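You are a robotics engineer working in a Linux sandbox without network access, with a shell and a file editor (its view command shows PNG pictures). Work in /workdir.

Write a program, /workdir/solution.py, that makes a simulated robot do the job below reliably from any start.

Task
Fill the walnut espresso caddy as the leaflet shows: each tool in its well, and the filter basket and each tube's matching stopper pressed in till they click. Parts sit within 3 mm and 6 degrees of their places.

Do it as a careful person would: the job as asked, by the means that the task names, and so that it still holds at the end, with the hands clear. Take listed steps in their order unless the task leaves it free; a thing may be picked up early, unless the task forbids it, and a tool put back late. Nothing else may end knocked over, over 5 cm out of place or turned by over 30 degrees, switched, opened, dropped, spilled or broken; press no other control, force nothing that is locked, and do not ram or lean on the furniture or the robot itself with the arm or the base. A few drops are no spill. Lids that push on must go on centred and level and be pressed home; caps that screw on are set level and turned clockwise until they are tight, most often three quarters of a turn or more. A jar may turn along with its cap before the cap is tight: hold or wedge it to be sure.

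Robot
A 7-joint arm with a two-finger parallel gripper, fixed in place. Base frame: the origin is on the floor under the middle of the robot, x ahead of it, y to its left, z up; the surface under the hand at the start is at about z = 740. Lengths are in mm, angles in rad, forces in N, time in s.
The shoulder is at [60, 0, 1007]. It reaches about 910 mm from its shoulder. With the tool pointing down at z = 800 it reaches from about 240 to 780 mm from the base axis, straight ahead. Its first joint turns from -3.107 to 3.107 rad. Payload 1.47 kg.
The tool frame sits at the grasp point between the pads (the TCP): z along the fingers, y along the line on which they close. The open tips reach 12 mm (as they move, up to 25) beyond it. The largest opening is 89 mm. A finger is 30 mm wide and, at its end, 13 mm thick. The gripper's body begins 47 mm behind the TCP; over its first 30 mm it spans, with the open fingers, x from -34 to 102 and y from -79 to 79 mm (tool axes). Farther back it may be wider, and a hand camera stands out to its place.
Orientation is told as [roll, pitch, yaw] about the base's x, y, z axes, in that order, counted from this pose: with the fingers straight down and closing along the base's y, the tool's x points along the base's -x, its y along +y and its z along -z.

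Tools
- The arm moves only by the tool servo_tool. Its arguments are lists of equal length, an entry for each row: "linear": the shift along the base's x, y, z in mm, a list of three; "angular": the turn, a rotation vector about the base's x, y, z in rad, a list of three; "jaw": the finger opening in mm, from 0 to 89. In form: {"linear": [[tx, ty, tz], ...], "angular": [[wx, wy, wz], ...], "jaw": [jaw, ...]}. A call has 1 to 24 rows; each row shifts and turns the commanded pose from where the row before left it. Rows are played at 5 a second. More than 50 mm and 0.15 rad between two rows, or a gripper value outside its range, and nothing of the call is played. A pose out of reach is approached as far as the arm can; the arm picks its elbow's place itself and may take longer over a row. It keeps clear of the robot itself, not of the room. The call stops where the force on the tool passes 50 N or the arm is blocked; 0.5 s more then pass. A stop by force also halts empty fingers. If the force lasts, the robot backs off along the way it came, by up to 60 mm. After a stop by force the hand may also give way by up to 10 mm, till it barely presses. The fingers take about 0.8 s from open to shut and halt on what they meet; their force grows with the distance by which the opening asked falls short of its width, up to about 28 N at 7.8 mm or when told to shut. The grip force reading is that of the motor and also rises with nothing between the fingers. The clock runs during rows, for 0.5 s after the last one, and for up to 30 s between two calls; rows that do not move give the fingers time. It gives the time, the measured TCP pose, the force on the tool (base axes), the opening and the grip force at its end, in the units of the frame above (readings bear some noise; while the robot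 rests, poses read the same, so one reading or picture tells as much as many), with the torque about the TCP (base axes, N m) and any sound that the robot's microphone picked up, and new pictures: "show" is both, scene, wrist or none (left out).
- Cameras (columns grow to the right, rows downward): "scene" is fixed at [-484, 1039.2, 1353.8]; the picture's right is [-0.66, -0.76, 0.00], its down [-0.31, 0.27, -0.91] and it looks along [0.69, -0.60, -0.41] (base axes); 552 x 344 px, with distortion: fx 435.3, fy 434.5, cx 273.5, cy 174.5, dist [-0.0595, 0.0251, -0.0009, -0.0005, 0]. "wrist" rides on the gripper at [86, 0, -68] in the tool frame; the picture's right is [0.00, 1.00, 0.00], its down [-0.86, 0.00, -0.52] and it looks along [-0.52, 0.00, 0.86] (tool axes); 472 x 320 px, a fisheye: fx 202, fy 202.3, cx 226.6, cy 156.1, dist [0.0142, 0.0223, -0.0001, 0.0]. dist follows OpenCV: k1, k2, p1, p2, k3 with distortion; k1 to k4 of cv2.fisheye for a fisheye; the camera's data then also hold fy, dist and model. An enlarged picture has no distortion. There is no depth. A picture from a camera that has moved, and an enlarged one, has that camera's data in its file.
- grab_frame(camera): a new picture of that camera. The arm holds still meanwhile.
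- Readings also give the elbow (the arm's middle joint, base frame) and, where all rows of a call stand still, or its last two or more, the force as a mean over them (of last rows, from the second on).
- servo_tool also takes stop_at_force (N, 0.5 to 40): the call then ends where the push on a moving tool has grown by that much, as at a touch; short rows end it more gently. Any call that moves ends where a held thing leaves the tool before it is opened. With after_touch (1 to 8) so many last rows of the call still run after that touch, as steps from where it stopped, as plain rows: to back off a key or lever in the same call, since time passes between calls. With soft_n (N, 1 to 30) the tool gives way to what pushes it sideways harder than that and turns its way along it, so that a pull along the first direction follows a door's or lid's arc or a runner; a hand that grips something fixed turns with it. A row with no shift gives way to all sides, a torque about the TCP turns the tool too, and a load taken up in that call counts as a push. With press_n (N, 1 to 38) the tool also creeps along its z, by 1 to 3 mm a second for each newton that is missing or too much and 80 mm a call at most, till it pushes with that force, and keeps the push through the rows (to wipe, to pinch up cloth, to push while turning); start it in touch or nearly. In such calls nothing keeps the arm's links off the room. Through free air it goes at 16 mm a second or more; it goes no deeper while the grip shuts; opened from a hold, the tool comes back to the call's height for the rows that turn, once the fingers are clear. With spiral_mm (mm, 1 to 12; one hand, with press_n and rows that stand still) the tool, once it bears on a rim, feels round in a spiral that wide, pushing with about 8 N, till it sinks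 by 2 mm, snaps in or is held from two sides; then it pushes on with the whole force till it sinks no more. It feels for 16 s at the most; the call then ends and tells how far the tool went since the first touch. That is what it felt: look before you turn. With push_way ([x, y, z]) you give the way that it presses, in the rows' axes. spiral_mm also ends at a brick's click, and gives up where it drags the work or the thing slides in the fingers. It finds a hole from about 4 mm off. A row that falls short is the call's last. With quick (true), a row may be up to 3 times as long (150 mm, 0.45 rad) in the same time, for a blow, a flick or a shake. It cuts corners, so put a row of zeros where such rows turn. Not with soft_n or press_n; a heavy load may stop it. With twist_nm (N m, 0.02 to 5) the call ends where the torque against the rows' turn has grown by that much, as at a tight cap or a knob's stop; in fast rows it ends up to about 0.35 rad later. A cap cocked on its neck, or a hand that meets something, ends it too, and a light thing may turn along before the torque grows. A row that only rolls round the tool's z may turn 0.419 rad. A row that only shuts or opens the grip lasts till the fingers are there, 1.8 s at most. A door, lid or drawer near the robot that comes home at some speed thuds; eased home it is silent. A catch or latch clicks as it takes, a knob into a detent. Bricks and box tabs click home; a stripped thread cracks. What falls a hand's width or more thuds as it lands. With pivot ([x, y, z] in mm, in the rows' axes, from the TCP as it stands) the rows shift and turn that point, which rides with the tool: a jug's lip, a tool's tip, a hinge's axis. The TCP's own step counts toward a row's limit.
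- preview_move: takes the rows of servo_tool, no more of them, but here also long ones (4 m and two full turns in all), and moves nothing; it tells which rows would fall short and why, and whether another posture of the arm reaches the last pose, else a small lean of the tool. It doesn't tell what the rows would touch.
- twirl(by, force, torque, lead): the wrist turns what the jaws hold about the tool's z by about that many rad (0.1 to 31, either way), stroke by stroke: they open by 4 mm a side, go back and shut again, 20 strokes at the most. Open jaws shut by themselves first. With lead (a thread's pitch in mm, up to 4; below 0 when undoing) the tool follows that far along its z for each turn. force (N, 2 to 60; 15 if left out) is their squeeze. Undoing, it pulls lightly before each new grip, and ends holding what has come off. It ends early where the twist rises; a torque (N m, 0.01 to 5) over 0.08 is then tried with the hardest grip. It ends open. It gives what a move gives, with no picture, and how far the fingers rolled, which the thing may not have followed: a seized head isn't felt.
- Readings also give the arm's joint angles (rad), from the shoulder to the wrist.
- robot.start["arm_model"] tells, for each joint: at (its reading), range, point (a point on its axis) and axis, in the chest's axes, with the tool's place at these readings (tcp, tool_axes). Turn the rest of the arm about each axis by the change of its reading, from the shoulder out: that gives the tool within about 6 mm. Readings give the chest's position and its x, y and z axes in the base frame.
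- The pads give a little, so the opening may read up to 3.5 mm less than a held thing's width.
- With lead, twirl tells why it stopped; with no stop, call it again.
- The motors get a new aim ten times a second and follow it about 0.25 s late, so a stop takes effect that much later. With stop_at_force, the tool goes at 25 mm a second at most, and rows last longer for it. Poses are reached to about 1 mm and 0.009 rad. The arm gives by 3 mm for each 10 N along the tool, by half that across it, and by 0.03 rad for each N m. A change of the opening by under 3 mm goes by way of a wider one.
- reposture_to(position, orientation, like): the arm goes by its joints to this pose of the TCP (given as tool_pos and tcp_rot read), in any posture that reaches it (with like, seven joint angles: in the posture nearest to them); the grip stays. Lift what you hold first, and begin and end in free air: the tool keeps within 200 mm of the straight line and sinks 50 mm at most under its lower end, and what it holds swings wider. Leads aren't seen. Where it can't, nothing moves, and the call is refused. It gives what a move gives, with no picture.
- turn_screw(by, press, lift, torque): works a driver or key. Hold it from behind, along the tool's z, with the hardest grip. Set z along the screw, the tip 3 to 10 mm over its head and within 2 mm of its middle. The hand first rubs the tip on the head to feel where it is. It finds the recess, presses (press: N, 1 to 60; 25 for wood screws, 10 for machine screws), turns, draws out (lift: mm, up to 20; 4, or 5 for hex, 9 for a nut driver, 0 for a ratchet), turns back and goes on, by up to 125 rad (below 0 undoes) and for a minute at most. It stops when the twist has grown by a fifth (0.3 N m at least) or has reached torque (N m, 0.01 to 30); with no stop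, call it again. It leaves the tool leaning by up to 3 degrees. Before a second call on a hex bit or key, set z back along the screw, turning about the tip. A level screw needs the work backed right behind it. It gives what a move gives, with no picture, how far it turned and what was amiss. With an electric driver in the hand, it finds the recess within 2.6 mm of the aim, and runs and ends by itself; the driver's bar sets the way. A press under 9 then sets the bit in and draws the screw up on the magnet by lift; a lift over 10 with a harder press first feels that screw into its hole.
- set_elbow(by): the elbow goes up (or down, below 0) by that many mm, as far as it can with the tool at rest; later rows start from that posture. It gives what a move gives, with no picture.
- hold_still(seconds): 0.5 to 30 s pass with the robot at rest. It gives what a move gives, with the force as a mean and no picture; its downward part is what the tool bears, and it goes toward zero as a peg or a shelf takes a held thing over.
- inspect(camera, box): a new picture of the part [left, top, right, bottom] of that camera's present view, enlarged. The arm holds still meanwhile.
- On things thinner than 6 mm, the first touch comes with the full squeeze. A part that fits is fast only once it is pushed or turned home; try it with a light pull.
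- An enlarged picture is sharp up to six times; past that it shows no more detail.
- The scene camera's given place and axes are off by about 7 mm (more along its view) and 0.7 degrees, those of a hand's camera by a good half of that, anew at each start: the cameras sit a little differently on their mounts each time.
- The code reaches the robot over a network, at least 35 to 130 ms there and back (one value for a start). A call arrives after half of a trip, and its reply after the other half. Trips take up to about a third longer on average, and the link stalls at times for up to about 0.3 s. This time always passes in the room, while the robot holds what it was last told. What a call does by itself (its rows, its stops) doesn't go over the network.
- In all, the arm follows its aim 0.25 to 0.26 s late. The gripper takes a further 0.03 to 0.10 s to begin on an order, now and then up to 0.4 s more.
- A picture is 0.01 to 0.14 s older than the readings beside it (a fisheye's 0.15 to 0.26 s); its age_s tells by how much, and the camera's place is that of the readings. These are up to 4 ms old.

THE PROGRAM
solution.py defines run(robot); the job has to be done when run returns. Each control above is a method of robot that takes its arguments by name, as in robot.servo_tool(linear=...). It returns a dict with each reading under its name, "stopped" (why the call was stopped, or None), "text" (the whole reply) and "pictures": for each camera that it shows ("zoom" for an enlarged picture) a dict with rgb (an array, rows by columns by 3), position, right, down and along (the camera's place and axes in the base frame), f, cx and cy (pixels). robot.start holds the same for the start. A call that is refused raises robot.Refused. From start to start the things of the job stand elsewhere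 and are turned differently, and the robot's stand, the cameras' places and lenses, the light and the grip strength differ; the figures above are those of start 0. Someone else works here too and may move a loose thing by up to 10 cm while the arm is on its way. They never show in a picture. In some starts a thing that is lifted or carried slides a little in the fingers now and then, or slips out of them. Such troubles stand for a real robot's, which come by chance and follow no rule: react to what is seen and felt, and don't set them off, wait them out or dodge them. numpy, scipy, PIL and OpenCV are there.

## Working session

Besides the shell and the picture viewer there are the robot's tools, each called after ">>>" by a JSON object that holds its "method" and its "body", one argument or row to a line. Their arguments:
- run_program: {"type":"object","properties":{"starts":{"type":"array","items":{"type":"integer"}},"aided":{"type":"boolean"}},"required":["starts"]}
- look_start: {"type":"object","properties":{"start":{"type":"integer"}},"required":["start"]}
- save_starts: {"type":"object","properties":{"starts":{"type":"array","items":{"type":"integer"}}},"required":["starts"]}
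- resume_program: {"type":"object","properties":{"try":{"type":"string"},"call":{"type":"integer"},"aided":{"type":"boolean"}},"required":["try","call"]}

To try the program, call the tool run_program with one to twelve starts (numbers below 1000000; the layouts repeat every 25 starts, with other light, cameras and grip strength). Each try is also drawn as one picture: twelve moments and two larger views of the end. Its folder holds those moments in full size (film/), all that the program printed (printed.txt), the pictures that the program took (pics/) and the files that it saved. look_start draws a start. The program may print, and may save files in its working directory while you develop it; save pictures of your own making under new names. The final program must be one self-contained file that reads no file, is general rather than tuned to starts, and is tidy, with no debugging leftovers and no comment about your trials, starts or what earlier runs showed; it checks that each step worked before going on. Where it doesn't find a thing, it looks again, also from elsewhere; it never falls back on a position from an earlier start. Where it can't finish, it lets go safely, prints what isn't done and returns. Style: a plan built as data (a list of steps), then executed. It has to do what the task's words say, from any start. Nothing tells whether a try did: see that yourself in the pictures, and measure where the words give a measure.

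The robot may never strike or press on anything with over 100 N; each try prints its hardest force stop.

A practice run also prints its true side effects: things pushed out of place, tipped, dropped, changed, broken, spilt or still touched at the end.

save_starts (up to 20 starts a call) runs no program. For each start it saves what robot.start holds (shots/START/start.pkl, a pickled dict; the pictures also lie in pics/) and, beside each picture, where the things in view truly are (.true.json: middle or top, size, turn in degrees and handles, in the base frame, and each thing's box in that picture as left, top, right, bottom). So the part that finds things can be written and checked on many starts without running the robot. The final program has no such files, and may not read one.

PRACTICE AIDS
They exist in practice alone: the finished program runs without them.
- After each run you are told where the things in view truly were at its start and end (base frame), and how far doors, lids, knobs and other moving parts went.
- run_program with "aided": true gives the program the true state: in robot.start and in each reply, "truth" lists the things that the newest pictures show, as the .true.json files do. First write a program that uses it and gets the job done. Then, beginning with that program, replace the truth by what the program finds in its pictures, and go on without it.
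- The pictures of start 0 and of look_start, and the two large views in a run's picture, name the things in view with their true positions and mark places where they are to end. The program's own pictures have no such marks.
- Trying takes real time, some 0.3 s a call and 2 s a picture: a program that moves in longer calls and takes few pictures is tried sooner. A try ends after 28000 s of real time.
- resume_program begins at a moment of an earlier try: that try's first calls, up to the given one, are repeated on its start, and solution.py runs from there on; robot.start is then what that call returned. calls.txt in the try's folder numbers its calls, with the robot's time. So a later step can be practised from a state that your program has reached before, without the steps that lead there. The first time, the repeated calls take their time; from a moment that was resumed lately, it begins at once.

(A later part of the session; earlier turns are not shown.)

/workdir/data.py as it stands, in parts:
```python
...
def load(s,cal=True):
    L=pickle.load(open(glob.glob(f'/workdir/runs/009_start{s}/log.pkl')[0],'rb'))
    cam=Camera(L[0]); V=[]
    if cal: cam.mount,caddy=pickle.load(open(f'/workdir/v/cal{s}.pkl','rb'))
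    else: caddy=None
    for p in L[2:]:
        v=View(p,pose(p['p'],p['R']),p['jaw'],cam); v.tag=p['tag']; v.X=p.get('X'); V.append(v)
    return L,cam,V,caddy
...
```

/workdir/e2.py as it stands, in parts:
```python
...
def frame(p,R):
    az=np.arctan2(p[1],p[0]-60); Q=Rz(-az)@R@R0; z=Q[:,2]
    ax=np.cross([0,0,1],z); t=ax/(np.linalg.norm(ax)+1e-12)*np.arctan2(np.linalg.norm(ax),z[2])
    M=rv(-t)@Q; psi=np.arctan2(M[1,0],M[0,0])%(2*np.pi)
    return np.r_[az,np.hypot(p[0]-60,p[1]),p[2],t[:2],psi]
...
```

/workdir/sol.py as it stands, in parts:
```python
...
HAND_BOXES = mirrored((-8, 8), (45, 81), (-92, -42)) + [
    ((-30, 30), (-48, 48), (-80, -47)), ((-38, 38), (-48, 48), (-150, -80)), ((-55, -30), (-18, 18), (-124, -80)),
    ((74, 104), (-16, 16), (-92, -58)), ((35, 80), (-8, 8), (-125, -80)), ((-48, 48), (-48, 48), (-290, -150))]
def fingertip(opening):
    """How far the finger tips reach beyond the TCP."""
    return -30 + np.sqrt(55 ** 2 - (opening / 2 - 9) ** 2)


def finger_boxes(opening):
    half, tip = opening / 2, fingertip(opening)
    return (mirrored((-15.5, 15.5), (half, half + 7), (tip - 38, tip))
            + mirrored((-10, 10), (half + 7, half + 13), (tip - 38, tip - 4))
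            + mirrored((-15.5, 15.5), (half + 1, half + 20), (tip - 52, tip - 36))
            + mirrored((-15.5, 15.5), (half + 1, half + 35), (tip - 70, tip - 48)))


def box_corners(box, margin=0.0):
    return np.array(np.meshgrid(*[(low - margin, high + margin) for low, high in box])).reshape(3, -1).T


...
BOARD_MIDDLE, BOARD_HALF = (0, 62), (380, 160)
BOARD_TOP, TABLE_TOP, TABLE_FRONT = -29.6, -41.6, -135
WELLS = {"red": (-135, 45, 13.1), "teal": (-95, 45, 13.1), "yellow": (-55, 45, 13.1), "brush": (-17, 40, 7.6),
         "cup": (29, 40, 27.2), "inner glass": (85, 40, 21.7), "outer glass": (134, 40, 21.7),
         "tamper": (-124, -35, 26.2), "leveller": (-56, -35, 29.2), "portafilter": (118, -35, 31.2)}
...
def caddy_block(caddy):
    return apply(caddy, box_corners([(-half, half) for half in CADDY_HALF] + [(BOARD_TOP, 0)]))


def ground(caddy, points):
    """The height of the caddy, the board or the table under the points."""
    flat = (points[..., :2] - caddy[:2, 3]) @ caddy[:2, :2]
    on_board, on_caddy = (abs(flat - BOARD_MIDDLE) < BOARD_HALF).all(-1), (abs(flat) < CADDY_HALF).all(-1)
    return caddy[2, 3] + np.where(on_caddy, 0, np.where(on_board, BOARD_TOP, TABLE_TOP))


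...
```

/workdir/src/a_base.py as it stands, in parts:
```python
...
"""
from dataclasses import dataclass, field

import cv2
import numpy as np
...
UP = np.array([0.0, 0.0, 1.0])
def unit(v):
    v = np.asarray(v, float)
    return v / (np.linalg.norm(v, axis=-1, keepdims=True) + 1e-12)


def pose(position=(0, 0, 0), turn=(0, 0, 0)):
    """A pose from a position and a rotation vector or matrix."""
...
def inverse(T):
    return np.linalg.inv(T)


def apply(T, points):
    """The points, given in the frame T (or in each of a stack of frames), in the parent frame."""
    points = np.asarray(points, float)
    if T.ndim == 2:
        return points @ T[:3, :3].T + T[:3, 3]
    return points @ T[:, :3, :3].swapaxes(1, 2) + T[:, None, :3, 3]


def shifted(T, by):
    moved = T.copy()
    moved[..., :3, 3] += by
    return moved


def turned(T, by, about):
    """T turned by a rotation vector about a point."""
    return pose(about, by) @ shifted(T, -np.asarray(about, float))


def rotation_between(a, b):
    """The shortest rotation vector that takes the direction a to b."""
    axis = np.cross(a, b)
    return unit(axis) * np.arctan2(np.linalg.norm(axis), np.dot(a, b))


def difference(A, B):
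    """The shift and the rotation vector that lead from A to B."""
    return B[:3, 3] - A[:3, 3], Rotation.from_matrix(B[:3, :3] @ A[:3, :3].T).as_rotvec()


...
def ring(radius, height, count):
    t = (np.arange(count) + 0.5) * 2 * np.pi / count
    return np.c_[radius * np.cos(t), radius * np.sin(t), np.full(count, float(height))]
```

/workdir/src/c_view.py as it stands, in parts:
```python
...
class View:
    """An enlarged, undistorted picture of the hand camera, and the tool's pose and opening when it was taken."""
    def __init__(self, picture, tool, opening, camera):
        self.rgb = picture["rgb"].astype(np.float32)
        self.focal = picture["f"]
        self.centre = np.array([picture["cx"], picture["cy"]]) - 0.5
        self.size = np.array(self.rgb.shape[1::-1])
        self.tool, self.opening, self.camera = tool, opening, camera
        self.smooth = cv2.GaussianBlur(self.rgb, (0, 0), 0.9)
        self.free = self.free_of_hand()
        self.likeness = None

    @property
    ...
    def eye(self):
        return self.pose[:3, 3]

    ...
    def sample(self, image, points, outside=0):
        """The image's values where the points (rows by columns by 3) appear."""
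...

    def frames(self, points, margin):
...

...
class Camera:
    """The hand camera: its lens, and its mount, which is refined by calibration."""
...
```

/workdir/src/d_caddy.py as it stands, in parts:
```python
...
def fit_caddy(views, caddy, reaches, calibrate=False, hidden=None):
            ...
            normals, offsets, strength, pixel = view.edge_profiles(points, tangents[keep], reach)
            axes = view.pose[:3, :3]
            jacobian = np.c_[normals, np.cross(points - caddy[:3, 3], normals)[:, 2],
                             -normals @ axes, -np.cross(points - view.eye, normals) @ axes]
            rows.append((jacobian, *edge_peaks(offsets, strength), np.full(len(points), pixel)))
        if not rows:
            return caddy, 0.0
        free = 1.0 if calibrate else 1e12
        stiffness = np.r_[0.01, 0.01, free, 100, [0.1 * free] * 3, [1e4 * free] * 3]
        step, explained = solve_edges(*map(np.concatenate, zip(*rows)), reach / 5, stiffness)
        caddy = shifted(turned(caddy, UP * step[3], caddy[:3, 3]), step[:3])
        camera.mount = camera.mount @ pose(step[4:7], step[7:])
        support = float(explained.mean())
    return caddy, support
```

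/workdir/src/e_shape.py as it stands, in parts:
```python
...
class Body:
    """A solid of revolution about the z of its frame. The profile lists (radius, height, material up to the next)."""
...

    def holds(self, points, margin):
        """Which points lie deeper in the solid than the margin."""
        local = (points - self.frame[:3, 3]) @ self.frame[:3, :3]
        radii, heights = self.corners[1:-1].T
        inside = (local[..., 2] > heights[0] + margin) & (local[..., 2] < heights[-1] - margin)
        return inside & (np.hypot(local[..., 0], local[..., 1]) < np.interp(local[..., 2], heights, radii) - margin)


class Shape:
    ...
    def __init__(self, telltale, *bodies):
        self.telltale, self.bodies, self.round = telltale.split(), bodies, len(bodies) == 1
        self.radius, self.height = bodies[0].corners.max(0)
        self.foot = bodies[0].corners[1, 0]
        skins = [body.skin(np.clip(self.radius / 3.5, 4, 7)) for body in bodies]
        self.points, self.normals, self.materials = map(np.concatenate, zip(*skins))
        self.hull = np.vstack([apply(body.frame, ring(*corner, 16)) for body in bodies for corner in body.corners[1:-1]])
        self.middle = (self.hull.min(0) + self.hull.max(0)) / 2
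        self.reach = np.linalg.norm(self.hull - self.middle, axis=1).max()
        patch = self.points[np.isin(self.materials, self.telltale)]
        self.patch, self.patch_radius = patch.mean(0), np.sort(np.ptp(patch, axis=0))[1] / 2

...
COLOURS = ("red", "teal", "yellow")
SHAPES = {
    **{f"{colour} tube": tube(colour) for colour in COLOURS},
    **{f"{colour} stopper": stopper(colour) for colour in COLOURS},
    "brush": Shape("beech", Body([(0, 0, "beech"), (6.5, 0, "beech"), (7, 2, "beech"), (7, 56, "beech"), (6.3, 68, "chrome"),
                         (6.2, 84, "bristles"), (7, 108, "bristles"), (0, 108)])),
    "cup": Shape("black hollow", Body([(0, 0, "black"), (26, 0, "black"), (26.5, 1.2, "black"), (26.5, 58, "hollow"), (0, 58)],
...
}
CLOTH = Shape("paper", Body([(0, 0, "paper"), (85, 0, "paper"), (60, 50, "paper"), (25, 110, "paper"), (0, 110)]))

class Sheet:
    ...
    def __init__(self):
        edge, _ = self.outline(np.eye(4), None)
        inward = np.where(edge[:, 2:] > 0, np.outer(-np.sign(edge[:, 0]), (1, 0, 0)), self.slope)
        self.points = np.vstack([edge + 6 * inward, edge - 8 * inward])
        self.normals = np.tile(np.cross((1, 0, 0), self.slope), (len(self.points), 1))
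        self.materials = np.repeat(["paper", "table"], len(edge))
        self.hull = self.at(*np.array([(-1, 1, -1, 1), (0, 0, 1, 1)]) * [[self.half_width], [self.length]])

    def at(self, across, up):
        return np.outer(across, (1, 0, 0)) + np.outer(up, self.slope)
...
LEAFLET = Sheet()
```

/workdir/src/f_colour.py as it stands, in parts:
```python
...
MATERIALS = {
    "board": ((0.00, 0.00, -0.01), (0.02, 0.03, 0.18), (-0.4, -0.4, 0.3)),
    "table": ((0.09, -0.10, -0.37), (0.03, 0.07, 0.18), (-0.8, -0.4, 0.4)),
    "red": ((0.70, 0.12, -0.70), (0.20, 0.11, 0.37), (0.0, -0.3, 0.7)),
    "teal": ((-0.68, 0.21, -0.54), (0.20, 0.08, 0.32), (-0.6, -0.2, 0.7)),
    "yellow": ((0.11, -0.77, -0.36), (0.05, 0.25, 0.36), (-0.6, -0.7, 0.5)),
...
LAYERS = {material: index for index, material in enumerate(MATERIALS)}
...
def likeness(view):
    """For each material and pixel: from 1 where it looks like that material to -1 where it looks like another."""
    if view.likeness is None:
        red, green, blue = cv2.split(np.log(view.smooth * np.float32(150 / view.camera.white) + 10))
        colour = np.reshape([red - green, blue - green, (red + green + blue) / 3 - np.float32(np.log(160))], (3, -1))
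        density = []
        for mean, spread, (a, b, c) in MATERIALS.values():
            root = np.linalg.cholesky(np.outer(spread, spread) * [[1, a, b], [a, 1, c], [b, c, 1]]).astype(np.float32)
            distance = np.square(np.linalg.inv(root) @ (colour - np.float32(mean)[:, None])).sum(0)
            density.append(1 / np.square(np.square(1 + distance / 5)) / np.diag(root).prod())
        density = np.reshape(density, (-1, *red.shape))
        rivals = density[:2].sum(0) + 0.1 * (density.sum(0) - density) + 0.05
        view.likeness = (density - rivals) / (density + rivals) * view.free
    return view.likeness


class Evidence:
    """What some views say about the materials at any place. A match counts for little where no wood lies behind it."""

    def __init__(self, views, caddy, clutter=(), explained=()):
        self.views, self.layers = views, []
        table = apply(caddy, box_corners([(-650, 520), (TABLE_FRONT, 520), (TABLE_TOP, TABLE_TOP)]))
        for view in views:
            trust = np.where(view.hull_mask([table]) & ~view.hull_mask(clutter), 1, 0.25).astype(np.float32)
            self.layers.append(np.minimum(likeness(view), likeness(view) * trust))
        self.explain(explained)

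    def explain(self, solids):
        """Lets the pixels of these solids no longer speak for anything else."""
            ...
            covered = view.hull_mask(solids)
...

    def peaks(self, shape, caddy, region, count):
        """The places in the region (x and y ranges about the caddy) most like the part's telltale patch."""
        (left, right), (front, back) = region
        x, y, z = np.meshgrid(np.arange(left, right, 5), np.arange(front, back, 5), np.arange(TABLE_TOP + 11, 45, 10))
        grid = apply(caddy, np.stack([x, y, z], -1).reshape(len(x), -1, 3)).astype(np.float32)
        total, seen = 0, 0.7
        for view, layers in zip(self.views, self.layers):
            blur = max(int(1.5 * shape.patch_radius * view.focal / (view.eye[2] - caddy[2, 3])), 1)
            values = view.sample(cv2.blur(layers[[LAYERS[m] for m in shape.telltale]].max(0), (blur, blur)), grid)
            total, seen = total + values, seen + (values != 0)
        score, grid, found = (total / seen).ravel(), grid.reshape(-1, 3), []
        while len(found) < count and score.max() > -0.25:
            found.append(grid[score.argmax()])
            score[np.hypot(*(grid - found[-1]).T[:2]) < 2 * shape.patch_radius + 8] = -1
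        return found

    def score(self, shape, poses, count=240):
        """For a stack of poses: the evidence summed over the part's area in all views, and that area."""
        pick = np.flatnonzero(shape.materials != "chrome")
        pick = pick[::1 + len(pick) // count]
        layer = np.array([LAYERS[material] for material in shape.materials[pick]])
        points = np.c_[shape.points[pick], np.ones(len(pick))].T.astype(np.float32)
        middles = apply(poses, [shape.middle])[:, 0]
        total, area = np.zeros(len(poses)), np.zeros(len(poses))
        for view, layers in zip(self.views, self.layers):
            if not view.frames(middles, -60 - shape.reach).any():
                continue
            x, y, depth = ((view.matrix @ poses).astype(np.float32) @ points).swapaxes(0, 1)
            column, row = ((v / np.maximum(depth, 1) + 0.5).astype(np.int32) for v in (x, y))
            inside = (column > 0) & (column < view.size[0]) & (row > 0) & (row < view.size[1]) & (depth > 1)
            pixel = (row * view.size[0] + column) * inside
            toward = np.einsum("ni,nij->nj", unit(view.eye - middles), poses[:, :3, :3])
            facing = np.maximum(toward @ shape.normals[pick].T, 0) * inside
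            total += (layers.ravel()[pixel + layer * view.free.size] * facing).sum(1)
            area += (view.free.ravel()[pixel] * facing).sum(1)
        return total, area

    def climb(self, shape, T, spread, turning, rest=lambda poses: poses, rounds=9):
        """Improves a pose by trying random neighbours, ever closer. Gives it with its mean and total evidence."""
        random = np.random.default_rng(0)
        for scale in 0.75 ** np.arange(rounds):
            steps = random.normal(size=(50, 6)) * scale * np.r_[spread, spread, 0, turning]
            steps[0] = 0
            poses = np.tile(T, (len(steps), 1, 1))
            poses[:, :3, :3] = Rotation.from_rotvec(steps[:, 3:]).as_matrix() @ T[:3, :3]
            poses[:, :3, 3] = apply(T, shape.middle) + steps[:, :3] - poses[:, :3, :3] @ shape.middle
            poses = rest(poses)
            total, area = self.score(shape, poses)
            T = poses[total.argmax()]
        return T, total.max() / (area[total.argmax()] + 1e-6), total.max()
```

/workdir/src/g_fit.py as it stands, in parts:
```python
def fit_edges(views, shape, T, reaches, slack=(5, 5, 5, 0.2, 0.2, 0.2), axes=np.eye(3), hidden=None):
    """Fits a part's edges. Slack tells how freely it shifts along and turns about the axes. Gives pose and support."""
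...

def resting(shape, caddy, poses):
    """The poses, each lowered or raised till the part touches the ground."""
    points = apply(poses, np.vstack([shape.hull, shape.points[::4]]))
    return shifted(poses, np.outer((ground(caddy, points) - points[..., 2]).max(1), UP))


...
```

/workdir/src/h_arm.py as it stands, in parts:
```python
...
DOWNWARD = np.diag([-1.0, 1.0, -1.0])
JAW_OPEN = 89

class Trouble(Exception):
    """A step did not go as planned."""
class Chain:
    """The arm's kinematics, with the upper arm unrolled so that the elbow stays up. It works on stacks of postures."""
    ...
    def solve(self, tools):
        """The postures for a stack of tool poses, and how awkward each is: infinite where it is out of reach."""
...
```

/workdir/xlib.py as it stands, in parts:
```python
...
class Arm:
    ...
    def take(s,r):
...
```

```bash
cd /workdir; python3 - <<'E'
def sub(path, *pairs):
    s=open(path).read()
    for a,b in pairs:
        assert s.count(a)==1,(path,a,s.count(a))
        s=s.replace(a,b)
    open(path,'w').write(s)
open('/workdir/sub.py','w').write('''def sub(path, *pairs):
    path='/workdir/src/'+path
    s=open(path).read()
    for a,b in pairs:
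        assert s.count(a)==1,(path,a,s.count(a))
        s=s.replace(a,b)
    open(path,'w').write(s)
''')
sub('src/a_base.py',('from dataclasses import dataclass, field\n','from dataclasses import dataclass\nfrom itertools import product\n'),
('''def rotation_between(a, b):
    """The shortest rotation vector that takes the direction a to b."""
    axis = np.cross(a, b)
    return unit(axis) * np.arctan2(np.linalg.norm(axis), np.dot(a, b))
''','''def lifted(T, height):
    """T, or each of a stack of poses, raised to at least that height."""
    return shifted(T, np.maximum(height - T[..., 2, 3], 0)[..., None] * UP)


def euler(order, angles):
    """Rotation matrices from angles in degrees, about fixed axes."""
    return Rotation.from_euler(order, angles, degrees=True).as_matrix()
'''))
sub('src/c_view.py',('''        self.rgb = picture["rgb"].astype(np.float32)
''',''),('np.array(self.rgb.shape[1::-1])','np.array(picture["rgb"].shape[1::-1])'),
('cv2.GaussianBlur(self.rgb, (0, 0), 0.9)','cv2.GaussianBlur(picture["rgb"].astype(np.float32), (0, 0), 0.9)'),
('        self.likeness = None\n',''))
sub('src/d_caddy.py',('np.r_[0.01, 0.01, free, 100,','np.r_[0.01, 0.01, 1 if calibrate else 30, 100,'))
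sub('src/f_colour.py',('''    """For each material and pixel: from 1 where it looks like that material to -1 where it looks like another."""
    if view.likeness is None:
        red, green, blue = cv2.split(np.log(view.smooth * np.float32(150 / view.camera.white) + 10))
        colour = np.reshape([red - green, blue - green, (red + green + blue) / 3 - np.float32(np.log(160))], (3, -1))
        density = []
        for mean, spread, (a, b, c) in MATERIALS.values():
            root = np.linalg.cholesky(np.outer(spread, spread) * [[1, a, b], [a, 1, c], [b, c, 1]]).astype(np.float32)
            distance = np.square(np.linalg.inv(root) @ (colour - np.float32(mean)[:, None])).sum(0)
            density.append(1 / np.square(np.square(1 + distance / 5)) / np.diag(root).prod())
        density = np.reshape(density, (-1, *red.shape))
        rivals = density[:2].sum(0) + 0.1 * (density.sum(0) - density) + 0.05
        view.likeness = (density - rivals) / (density + rivals) * view.free
    return view.likeness
''','''    """For each material and pixel: from 1 where it looks like that material to -1 where it looks like another."""
    red, green, blue = cv2.split(np.log(view.smooth * np.float32(150 / view.camera.white) + 10))
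    colour = np.reshape([red - green, blue - green, (red + green + blue) / 3 - np.float32(np.log(160))], (3, -1))
    density = []
    for mean, spread, (a, b, c) in MATERIALS.values():
        root = np.linalg.cholesky(np.outer(spread, spread) * [[1, a, b], [a, 1, c], [b, c, 1]]).astype(np.float32)
        distance = np.square(np.linalg.inv(root) @ (colour - np.float32(mean)[:, None])).sum(0)
        density.append(1 / np.square(np.square(1 + distance / 5)) / np.diag(root).prod())
    density = np.reshape(density, (-1, *red.shape))
    rivals = density[:2].sum(0) + 0.1 * (density.sum(0) - density) + 0.05
    return (density - rivals) / (density + rivals) * view.free
'''),
('''    def __init__(self, views, caddy, clutter=(), explained=()):''','''    SCALE = 127

    def __init__(self, views, caddy, clutter=()):'''),
('''behind it."""

    SCALE''','''behind it."""
    SCALE'''),
('''            self.layers.append(np.minimum(likeness(view), likeness(view) * trust))
        self.explain(explained)
''','''            layers = likeness(view) * self.SCALE
            self.layers.append(np.minimum(layers, layers * trust).astype(np.int8))
'''),
('np.arange(TABLE_TOP + 11, 45, 10)','np.arange(TABLE_TOP + 11, 65, 10)'),
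('''            values = view.sample(cv2.blur(layers[[LAYERS[m] for m in shape.telltale]].max(0), (blur, blur)), grid)
''','''            layer = layers[[LAYERS[material] for material in shape.telltale]].max(0) / np.float32(self.SCALE)
            values = view.sample(cv2.blur(layer, (blur, blur)), grid)
'''),
('''    def score(self, shape, poses, count=240):''','''    def score(self, shape, tried, count=240):'''),
('''        middles = apply(poses, [shape.middle])[:, 0]
        total, area = np.zeros(len(poses)), np.zeros(len(poses))''','''        middles = apply(tried, [shape.middle])[:, 0]
        total, area = np.zeros(len(tried)), np.zeros(len(tried))'''),
('(view.matrix @ poses)','(view.matrix @ tried)'),('poses[:, :3, :3])\n            facing','tried[:, :3, :3])\n            facing'),
('''        return total, area

''','''        return total / self.SCALE, area

'''),
('rest=lambda poses: poses, rounds=9','rest=lambda tried: tried, rounds=9'),
('''            poses = np.tile(T, (len(steps), 1, 1))
            poses[:, :3, :3] = Rotation.from_rotvec(steps[:, 3:]).as_matrix() @ T[:3, :3]
            poses[:, :3, 3] = apply(T, shape.middle) + steps[:, :3] - poses[:, :3, :3] @ shape.middle
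            poses = rest(poses)
            total, area = self.score(shape, poses)
            T = poses[total.argmax()]
''','''            turns = Rotation.from_rotvec(steps[:, 3:]).as_matrix() @ T[:3, :3]
            tried = rest(poses(apply(T, shape.middle) + steps[:, :3] - turns @ shape.middle, turns))
            total, area = self.score(shape, tried)
            T = tried[total.argmax()]
'''))
s=open('src/g_fit.py').read()
s=s[:s.index('def resting(')]+'''def resting(shape, caddy, tried):
    """A stack of poses, each lowered or raised till the part touches the ground."""
    points = apply(tried, np.vstack([shape.hull, shape.points[::4]]))
    return shifted(tried, np.outer((ground(caddy, points) - points[..., 2]).max(1), UP))


def attitudes(shape):
    """Rotations that sample the ways in which a part may rest."""
    if shape.round:
        return euler("xyz", [(0, tilt, heading) for tilt in (0, 20, 40, 60, 78, 95, 120, 160, 180) for heading in
                             np.linspace(0, 360, 1 + int(23 * np.sin(np.radians(tilt))), endpoint=False)])
    return euler("xyz", [(roll, -5, heading) for roll in (0, 180) for heading in range(0, 360, 8)])


@dataclass
class Sighting:
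    """A part's pose, and how well its colours and edges there agree with the pictures."""
    pose: np.ndarray
    colour: float
    edges: float

    @property
    def merit(self):
        return self.edges + 0.5 * min(self.colour, 0.5) - 0.05 * (self.pose[2, 2] < -0.5)


def judge(evidence, shape, T, reaches, **freedom):
    """Fits a part's edges from a rough pose, in the sharpest views of it."""
    middle = apply(T, shape.middle)
    views = sorted((view for view in evidence.views if view.frames(middle, 15)),
                   key=lambda view: np.linalg.norm(middle - view.eye) / view.focal)[:4]
    T, edges = fit_edges(views, shape, T, reaches, **freedom)
    total, area = evidence.score(shape, T[None], 5000)
    return Sighting(T, total[0] / (area[0] + 1e-6), edges * len(views) / max(len(views), len(evidence.views[:2])))


def ranked(sightings):
    return sorted(sightings, key=lambda sighting: -sighting.merit)


def search(evidence, shape, caddy, region, places, seeds, hints=(), hidden=None):
    """Sightings of a part in a region, best first. It tries the hints, so many places, and so many attitudes at each."""
    turns, rough = attitudes(shape), []
    pointing, turning = (turns[:, :, 2], (0.15, 0.15, 0.15)) if shape.round else (turns[:, :, 0], (0.04, 0.04, 0.12))
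    for place in evidence.peaks(shape, caddy, region, places):
        tried = resting(shape, caddy, poses(place - turns @ shape.patch, turns))
        total = evidence.score(shape, tried)[0] - 1e9 * (turns[:, 2, 2] < -0.7)
        if shape.round:
            total[0] = np.inf
        for _ in range(seeds):
            best = total.argmax()
            total[pointing @ pointing[best] > 0.7] = -np.inf
            rough.append(evidence.climb(shape, tried[best], 3 + shape.reach / 8, turning,
                                        lambda nearby: resting(shape, caddy, nearby)))
    distinct = []
    for T, colour, _ in sorted(rough, key=lambda found: -found[2]):
        if colour > -0.2 and all(gap(shape, T, other) > 5 for other in distinct):
            distinct.append(T)
    reaches = (5, 3, 2) if shape.round else (9, 6, 4, 2)
    sightings = [judge(evidence, shape, T, reaches, hidden=hidden) for T in [*hints, *distinct[:max(places, seeds)]]]
    for change in look_alikes(shape) if sightings else ():
        sightings.append(judge(evidence, shape, ranked(sightings)[0].pose @ change, reaches, hidden=hidden))
    return ranked(sightings)


def look_alikes(shape):
    """Changes of a part's pose that leave it looking much the same: reversals, and shifts along its length."""
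    over, length = (np.pi, 0, 0), UP if shape.round else np.array([1.0, 0, 0])
    return [turned(np.eye(4), over if shape.round else UP * np.pi, shape.patch), turned(np.eye(4), over, shape.middle),
            pose(8 * length), pose(-8 * length)]


def gap(shape, A, B):
    """How far apart two poses of a part are, at the worst of its ends."""
    ends = np.array([(0, 0, 0), (0, 0, shape.height)] if shape.round else shape.hull)
    return np.linalg.norm(apply(A, ends) - apply(B, ends), axis=1).max()


def find_scenery(views, caddy):
    """The leaflet and the cloth, which stand behind the board, each with its pose if it is seen."""
    evidence, found = Evidence(views, caddy, [caddy_block(caddy)]), []
    for shape, headings in ((LEAFLET, np.arange(-0.5, 0.51, 0.05)), (CLOTH, [0])):
        tried = np.array([caddy @ pose((x, y, TABLE_TOP), UP * heading) for heading in headings
                          for x in range(-450, 451, 45) for y in range(230, 460, 8)])
        T, colour, _ = evidence.climb(shape, tried[evidence.score(shape, tried)[0].argmax()], 15, (0, 0, 0.06))
        if shape is LEAFLET:
            T = fit_edges(views, shape, T, (12, 8, 4), slack=(20, 20, 1e-3, 1e-5, 1e-5, 0.1))[0]
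        if colour > -0.2:
            found.append((shape, T))
            evidence.explain([apply(T, shape.hull)])
    return found


'''
open('src/g_fit.py','w').write(s)
sub('src/e_shape.py',('''    def holds(self, points, margin):''','''    def slabs(self):
        """The solid cut into short lengths, each given by the points of its two end circles."""
        radii, heights = self.corners[1:-1].T
        cuts = np.linspace(heights[0], heights[-1], 2 + int(np.ptp(heights) / 12))
        for low, high in zip(cuts, cuts[1:]):
            radius = np.interp(np.linspace(low, high, 12), heights, radii).max()
            yield apply(self.frame, np.vstack([ring(radius, low, 20), ring(radius, high, 20)]))

    def holds(self, points, margin):'''),
('''        self.middle = (self.hull.min(0)''','''        self.slabs = [slab for body in bodies for slab in body.slabs()]
        self.middle = (self.hull.min(0)'''),
('''* [[self.half_width], [self.length]])
''','''* [[self.half_width], [self.length]])
        self.slabs = [apply(pose(self.slope * up), box_corners([(-215, 215), (-4, 60), (0, 20)])) for up in range(0, 300, 20)]
'''),
('''Body([(0, 0, "paper"), (85, 0, "paper"), (60, 50, "paper"), (25, 110, "paper"), (0, 110)])''','''Body([(0, 0, "paper"), (85, 0, "paper"), (60, 60, "paper"), (25, 130, "paper"), (0, 130)])'''))
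E
cat >> src/h_arm.py <<'E'


class Arm:
    """The robot's controls. It keeps the tool's measured pose, and the aim: the pose that the tool was last told."""

    def __init__(self, robot):
        self.robot, self.chain = robot, Chain(robot.start)
        self.camera = Camera(robot.start["pictures"]["wrist"])
        self.sounds, self.still = "", False
        self.note(robot.start)
        self.aim, self.jaw = self.tool, self.opening

    def note(self, reply):
        self.tool = pose(reply["tool_pos"], Rotation.from_euler("xyz", reply["tcp_rot"]).as_matrix() @ DOWNWARD)
        self.joints, self.opening = np.array(reply["joint angles"]), reply["grip_width"]
        self.force, self.stopped = np.array(reply.get("mean force", reply["wrist_force"])), reply["stopped"]
        self.sounds += str(reply.get("heard", ""))

    def call(self, control, **arguments):
        try:
            self.note(getattr(self.robot, control)(**arguments))
        except self.robot.Refused as refusal:
            raise Trouble(f"the robot refused: {refusal}") from refusal
        self.still = control == "hold_still"

    def rest(self):
        if not self.still:
            self.call("hold_still", seconds=0.5)

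    def rows(self, count, shift=(0, 0, 0), turn=(0, 0, 0), **options):
        self.call("servo_tool", linear=[list(map(float, shift))] * count, angular=[list(map(float, turn))] * count,
                  jaw=[float(self.jaw)] * count, **options)

    def grip(self, opening):
        self.jaw = min(opening, JAW_OPEN)
        self.rows(1)

    def slide(self, goal, step=30, **options):
        """Moves straight toward a pose. Tells whether it got there without a stop."""
        shift, turn = difference(self.aim, goal)
        count = int(np.clip(np.ceil(max(np.linalg.norm(shift) / step, np.linalg.norm(turn) / 0.1)), 1, 24))
        self.rows(count, shift / count, turn / count, **options)
        self.aim = goal
        if self.stopped:
            left = np.dot(goal[:3, 3] - self.tool[:3, 3], unit(shift))
            share = left / max(np.linalg.norm(shift), abs(left), 1e-6)
            self.aim = shifted(turned(goal, -turn * share, goal[:3, 3]), -unit(shift) * left)
        return not self.stopped

    def move(self, goal, step=30):
        """Moves straight to a pose through free air. A stop that no force explains is passed over once."""
        if not self.slide(goal, step) and ("force" in self.stopped or not self.slide(goal, step)):
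            raise Trouble(self.stopped)

    def swing(self, goal, joints):
        """Goes to a pose by turning all joints evenly."""
        orientation = Rotation.from_matrix(goal[:3, :3] @ DOWNWARD).as_euler("xyz")
        self.call("reposture_to", position=goal[:3, 3].tolist(), orientation=orientation.tolist(), like=joints.tolist())
        self.aim = self.tool if self.stopped else goal
        if self.stopped:
            raise Trouble(self.stopped)

    def align(self, goal):
        """Moves till the measured pose is the goal, as nearly as the joints' friction allows."""
        for gain in (1, 1, 0.7, 0.7):
            self.rest()
            shift, turn = difference(self.tool, goal)
            if np.hypot(*shift[:2]) < 0.25 and abs(shift[2]) < 1.5 and np.linalg.norm(turn) < 0.01:
                return
            self.move(shifted(turned(self.aim, gain * turn, self.aim[:3, 3]), gain * shift), 4)

    def feel_in(self, force):
        """Feels in a spiral for the hole under the held part, pushes it in, and takes the load off again."""
        self.rows(6, press_n=force, spiral_mm=3.5, push_way=(-UP).tolist())
        self.rest()
        self.aim = shifted(self.tool, -self.force * GIVE)
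        self.slide(self.tool)

    def look(self, target, radius):
        """An enlarged picture of a ball about the target."""
        self.rest()
        reply = self.robot.inspect(camera="wrist", box=self.camera.box(self.tool, target, radius))
        return View(reply["pictures"]["zoom"], self.tool, self.opening, self.camera)


E
sed -i 's/^JAW_OPEN = 89$/JAW_OPEN = 89\nGIVE = np.array([0.15, 0.15, 0.3])  # mm for each N/' src/h_arm.py
sed -i 's/(agility > 0.06) \& (joints\[:, 5\] > 0.15)/(agility > 0.08) \& (joints[:, [3, 5]] > (0.5, 0.15)).all(1)/' src/h_arm.py
cat > src/i_room.py <<'E'
# ---------------------------------------------------------------------------------------------------- the room to move in

def box_points(boxes, pitch):
    """Points all over the faces of boxes."""
    points = []
    for box in boxes:
        ticks = [np.linspace(low, high, 2 + int((high - low) / pitch)) for low, high in box]
        grid = np.array(np.meshgrid(*ticks)).reshape(3, -1).T
        points.append(grid[(grid[..., None] == np.array(box)).any((1, 2))])
    return np.vstack(points)


def hand_points(*openings):
    fingers = [box_points(finger_boxes(min(opening, JAW_OPEN)), 11) for opening in openings]
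    return np.vstack([*fingers, box_points(HAND_BOXES[:-1], 15), box_points(HAND_BOXES[-1:], 33)])


def post(x, y, radius, top):
    return ring(radius, top, 20) + (x, y, 0)


# The board with its rings, brush holder and cradle, and the caddy with its pins, in the caddy's frame.
FIXTURES = [box_corners([(middle - half, middle + half) for middle, half in zip(BOARD_MIDDLE, BOARD_HALF)]
                        + [(TABLE_TOP, BOARD_TOP)]),
            *[post(x, 167, 19, BOARD_TOP + 13) for x in (-125, -65, -5)], post(55, 167, 14, BOARD_TOP + 21),
            box_corners([(228, 240), (53, 91), (BOARD_TOP, BOARD_TOP + 14)]),
            caddy_block(np.eye(4)), post(20, -19, 3, 16), post(20, -51, 3, 16)]


class Relief:
    """Height maps of all that stands on the table, widened by each of several margins."""
    MARGINS = (1, 3, 6, 10, 16, 25)
    CORNER, SIZE = np.array([-750, -600, 0]), (1500, 1200)

    def __init__(self, caddy, slabs):
        self.frame = caddy @ pose(self.CORNER)
        self.maps = np.full((len(self.MARGINS), *self.SIZE[::-1]), TABLE_TOP, np.float32)
        local = [apply(inverse(self.frame), slab) for slab in slabs] + [slab - self.CORNER for slab in FIXTURES]
        for slab in sorted(local, key=lambda points: points[:, 2].max()):
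            hull, top = cv2.convexHull(np.round(slab[:, :2] * 4).astype(np.int32)), float(slab[:, 2].max())
            for heights, margin in zip(self.maps, self.MARGINS):
                cv2.fillConvexPoly(heights, hull, top, shift=2)
                cv2.polylines(heights, [hull], True, top, 2 * margin - 1, shift=2)

    def gaps(self, frames, points, maps=slice(None)):
        """For each map and frame: how high the lowest of the frame's points is over the map."""
        local = (inverse(self.frame) @ frames)[:, :3].astype(np.float32)
        x, y, z = (local[..., :3] @ np.float32(points).T + local[..., 3:]).swapaxes(0, 1)
        column, row = (np.clip(v + 0.5, 0, size - 1).astype(np.int32) for v, size in zip((x, y), self.SIZE))
        cell = row * self.SIZE[0] + column
        return np.array([(z - heights.ravel()[cell]).min(1) for heights in self.maps[maps]])

    def tightness(self, tools, points):
        """How tight a place each pose is for these points of the tool: infinite where they would touch."""
        gaps = self.gaps(tools, points)
        sideways = np.take(self.MARGINS, (gaps[1:] > 0).sum(0))
        return np.where(gaps[0] > 1.4, 4 / sideways + 1.5 / np.maximum(gaps[0], 1.4), np.inf)

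    def hides(self, eye, points):
        """Which points cannot be seen from the eye."""
        path = points[:, None] + unit(eye - points)[:, None] * np.arange(1.5, 130, 3)[:, None]
        x, y, z = np.moveaxis(apply(inverse(self.frame), path), -1, 0)
        column, row = (np.clip(v + 0.5, 0, size - 1).astype(int) for v, size in zip((x, y), self.SIZE))
        return (z < self.maps[0, row, column] - 0.5).any(1)

    def free_spots(self, shoulder, radius, count):
        """The roomiest places on the board, favouring those at an easy distance from the shoulder."""
        room = cv2.distanceTransform(np.uint8(abs(self.maps[0] - BOARD_TOP) < 0.1), cv2.DIST_L2, 5)
        rows, columns = np.nonzero(room > radius)
        spots = apply(self.frame, np.c_[columns, rows, np.full(len(rows), BOARD_TOP)])
        merit = np.minimum(room[rows, columns], radius + 45) - 0.2 * abs(np.hypot(*(spots - shoulder).T[:2]) - 440)
        for _ in range(count):
            if np.isfinite(merit).any():
                spot = spots[merit.argmax()]
                merit[np.linalg.norm(spots - spot, axis=1) < 70] = -np.inf
                yield spot


E
cat > src/j_parts.py <<'E'
# ---------------------------------------------------------------------------------------------------- handling the parts

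@dataclass(frozen=True)
class Part:
    """A part of the job: how it is gripped and where it belongs."""
    kind: str
    width: float  # between the pads
    band: tuple  # the stretch of its axis on which the pads may bear
    aims: tuple  # places on that axis to grip at, the best first
    well: str
    foot: float  # the seated foot's height over the caddy's top
    entry: float  # how deep the foot goes in
    carrier: str = ""  # the part that it clicks into
    spare: float = 0  # how far short of its seat the fingers let it go
    thumb: float = 0  # the opening with which the finger tips press it home

    @property
    def shape(self):
        return SHAPES[self.kind]

    def seat(self, caddy):
        return caddy @ pose((*WELLS[self.well][:2], self.foot))


PARTS = {
    **{f"{colour} tube": Part(f"{colour} tube", 25, (4, 83), (62, 44), colour, -24, 24) for colour in COLOURS},
    **{f"{colour} stopper": Part(f"{colour} stopper", 27, (9, 20), (16, 14), colour, 52, 9, f"{colour} tube", 2, 5)
       for colour in COLOURS},
    "brush": Part("brush", 14, (4, 62), (60, 40), "brush", -24, 24),
    "cup": Part("cup", 53, (3, 57), (48, 36), "cup", -20, 20),
    "inner glass": Part("glass", 42, (3, 55), (46, 34), "inner glass", -16, 16),
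    "outer glass": Part("glass", 42, (3, 55), (46, 34), "outer glass", -16, 16),
    "tamper": Part("tamper", 33.5, (57, 65), (61,), "tamper", -12, 12),
    "leveller": Part("leveller", 56.5, (4, 33), (33, 24), "leveller", -12, 12),
    "portafilter": Part("portafilter", 22.5, (56, 134), (68, 82), "portafilter", -10, 10),
    "basket": Part("basket", 59, (25, 26), (25.5,), "portafilter", -3, 25, "portafilter", 9, 46),
}
SEARCH_ORDER = ("leveller", "cup", *(f"{colour} {kind}" for kind in ("tube", "stopper") for colour in COLOURS),
                "portafilter", "tamper", "basket", "inner glass", "outer glass", "brush")
PITCHES = np.unique(np.outer((-1, 1), (0, 10, 20, 30, 40, 45, 50, 55, 60, 75, 90, 105, 120, 135, 150, 165, 180)))
SPINS = poses(0, euler("z", np.arange(0, 360, 15)[:, None]))
PICK_PLAY, RELEASE_PLAY = 14, 8


def possible_holds(part):
    """The tool's poses in the part's frame at which the pads get a good bite, and the cost of each."""
    shape, tip, found = part.shape, fingertip(part.width), []
    band, hand = np.outer(np.linspace(*part.band, 30), UP), hand_points(part.width + 5)
    rolls = [0] if shape.round else [0, -20, 20, 180, 160, 200]
    for pitch, (rank, aim), depth, roll in product(PITCHES, enumerate(part.aims), (12, 7, 3, -1.5), rolls):
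        hold = pose(UP * aim, euler("yz", (pitch, roll)) @ DOWNWARD) @ pose(UP * (depth - tip))
        x, _, z = apply(inverse(hold), band).T
        bite = np.minimum(15 - abs(x), np.minimum(tip - z, z - tip + 36)).max()
        hold = shape.bodies[-1].frame @ hold
        if bite > 4 and not any(body.holds(apply(hold, hand), -1.5).any() for body in shape.bodies):
            foot_out_of_sight = max(-inverse(hold)[0, 3], 0) / 80
            found.append((hold, 6 / min(bite, 11) + 0.3 * rank + foot_out_of_sight))
    return map(np.array, zip(*found))


def levelled(shape, T):
    """A round part's pose, spun so that its y is level."""
    if not shape.round or abs(T[2, 2]) > 0.9995:
        return T
    return T @ pose(turn=UP * np.arctan2(T[2, 1], T[2, 0]))


class Planner:
    """Chooses how to hold a part and where to take it: to its seat, or else to a better place for a new grip."""

    def __init__(self, part, chain, caddy, relief):
        self.part, self.shape, self.chain, self.caddy, self.relief = part, part.shape, chain, caddy, relief

    def options(self, T, holds, costs, play, most_tilt=1.1):
        """For each hold: its cost with that of having the hand on the part at T, and the best pose for that."""
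        tools = levelled(self.shape, T) @ (SPINS if self.shape.round else SPINS[:1]) @ holds[:, None]
        tilt, slant = np.arccos(np.clip(-tools[..., 2, 2], -1, 1)), tools[..., 2, 1]
        total = np.where((tilt < most_tilt) & (abs(slant) < 0.45), 3 * (tilt / most_tilt) ** 2 + 4 * slant ** 2, np.inf)
        total += costs[:, None]
        hand = hand_points(self.part.width, self.part.width + play)
        for measure in (lambda some: self.relief.tightness(some, hand), lambda some: self.chain.solve(some)[1],
                        lambda some: 0.2 * self.chain.solve(shifted(some, 150 * UP))[1]):
            live = np.isfinite(total) & (total < total.min() + 8)
            total[~live] = np.inf
            if live.any():
                total[live] += measure(tools[live])
        return total.min(1), tools[np.arange(len(holds)), total.argmin(1)]

    def seats(self):
        yield shifted(self.part.seat(self.caddy), UP * self.part.spare), 0

    def standing_places(self):
        turns = [0] if self.shape.round else np.arange(8) * np.pi / 4
        radius = (self.shape.radius if self.shape.round else self.shape.reach) + 12
        for spot, turn in product(self.relief.free_spots(self.chain.shoulder, radius, 4), turns):
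            yield self.set_down(spot, pose(turn=UP * turn)[:3, :3]), 0

    def lying_places(self):
        """Poses on its side, each with the cost of taking it from there so that it can be stood up."""
        holds, costs = possible_holds(self.part)
        costs[abs(holds[:, 2, 2] + 0.66) > 0.12] = np.inf
        for spot in self.relief.free_spots(self.chain.shoulder, self.shape.reach + 12, 3) if self.shape.round else ():
            for heading in range(0, 360, 45):
                T = self.set_down(spot, euler("yz", (90, heading)))
                yield T, self.options(T, holds, costs, PICK_PLAY)[0].min()

    def set_down(self, spot, turn):
        return resting(self.shape, self.caddy, poses(spot - turn @ self.shape.middle, turn[None]))[0]

    def destination(self, holds, costs, seat=True):
        """The index of the best hold, the tool's pose when the part is put down, and whether that is in its seat."""
        best = (np.inf, None, None, False)
        stages = (0, self.seats, 0.4), (6, self.standing_places, 1.1), (14, self.lying_places, 1.1)
        for detour, places, most_tilt in stages[not seat:]:
            if best[0] < costs.min() + detour + 2:
                break
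            for T, onward in places():
                total, tools = self.options(T, holds, costs + detour + onward, RELEASE_PLAY, most_tilt)
                if total.min() < best[0]:
                    best = (total.min(), total.argmin(), tools[total.argmin()], detour == 0)
        if best[1] is None:
            raise Trouble("there is no place to take it to")
        return best[1:]

    def pick(self, T, shake):
        """The best hold on the part at T and the tool's pose for it. Shake adds chance, for a try in another way."""
        holds, costs = possible_holds(self.part)
        costs += shake * np.random.default_rng(shake).random(len(costs))
        costs, tools = self.options(T, holds, costs, PICK_PLAY)
        if not np.isfinite(costs).any():
            raise Trouble("the hand cannot get at it")
        index = self.destination(holds, costs)[0]
        return holds[index], tools[index]


E
cat > k2.py <<'E'
from ov import *
st=pickle.load(open('shots/0/start.pkl','rb')); K=Chain(st)
for n,p in PARTS.items():
    t=time.time(); h,c=possible_holds(p); print(n,len(h),c.min(),round(time.time()-t,2))
print(len(hand_points(25,39)))
E
python3 k2.py
```

```text
red tube 240 0.5454545454545454 0.12
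teal tube 240 0.5454545454545454 0.12
yellow tube 240 0.5454545454545454 0.12
red stopper 205 0.5454545454545454 0.12
teal stopper 205 0.5454545454545454 0.11
yellow stopper 205 0.5454545454545454 0.11
brush 221 0.5454545454545454 0.12
cup 244 0.5454545454545454 0.12
inner glass 244 0.5454545454545454 0.12
outer glass 244 0.5454545454545454 0.12
tamper 79 0.5454545454545454 0.06
leveller 208 0.5454545454545454 0.12
portafilter 1048 0.5454545454545454 0.95
basket 66 0.5454545454545454 0.05
1402
```

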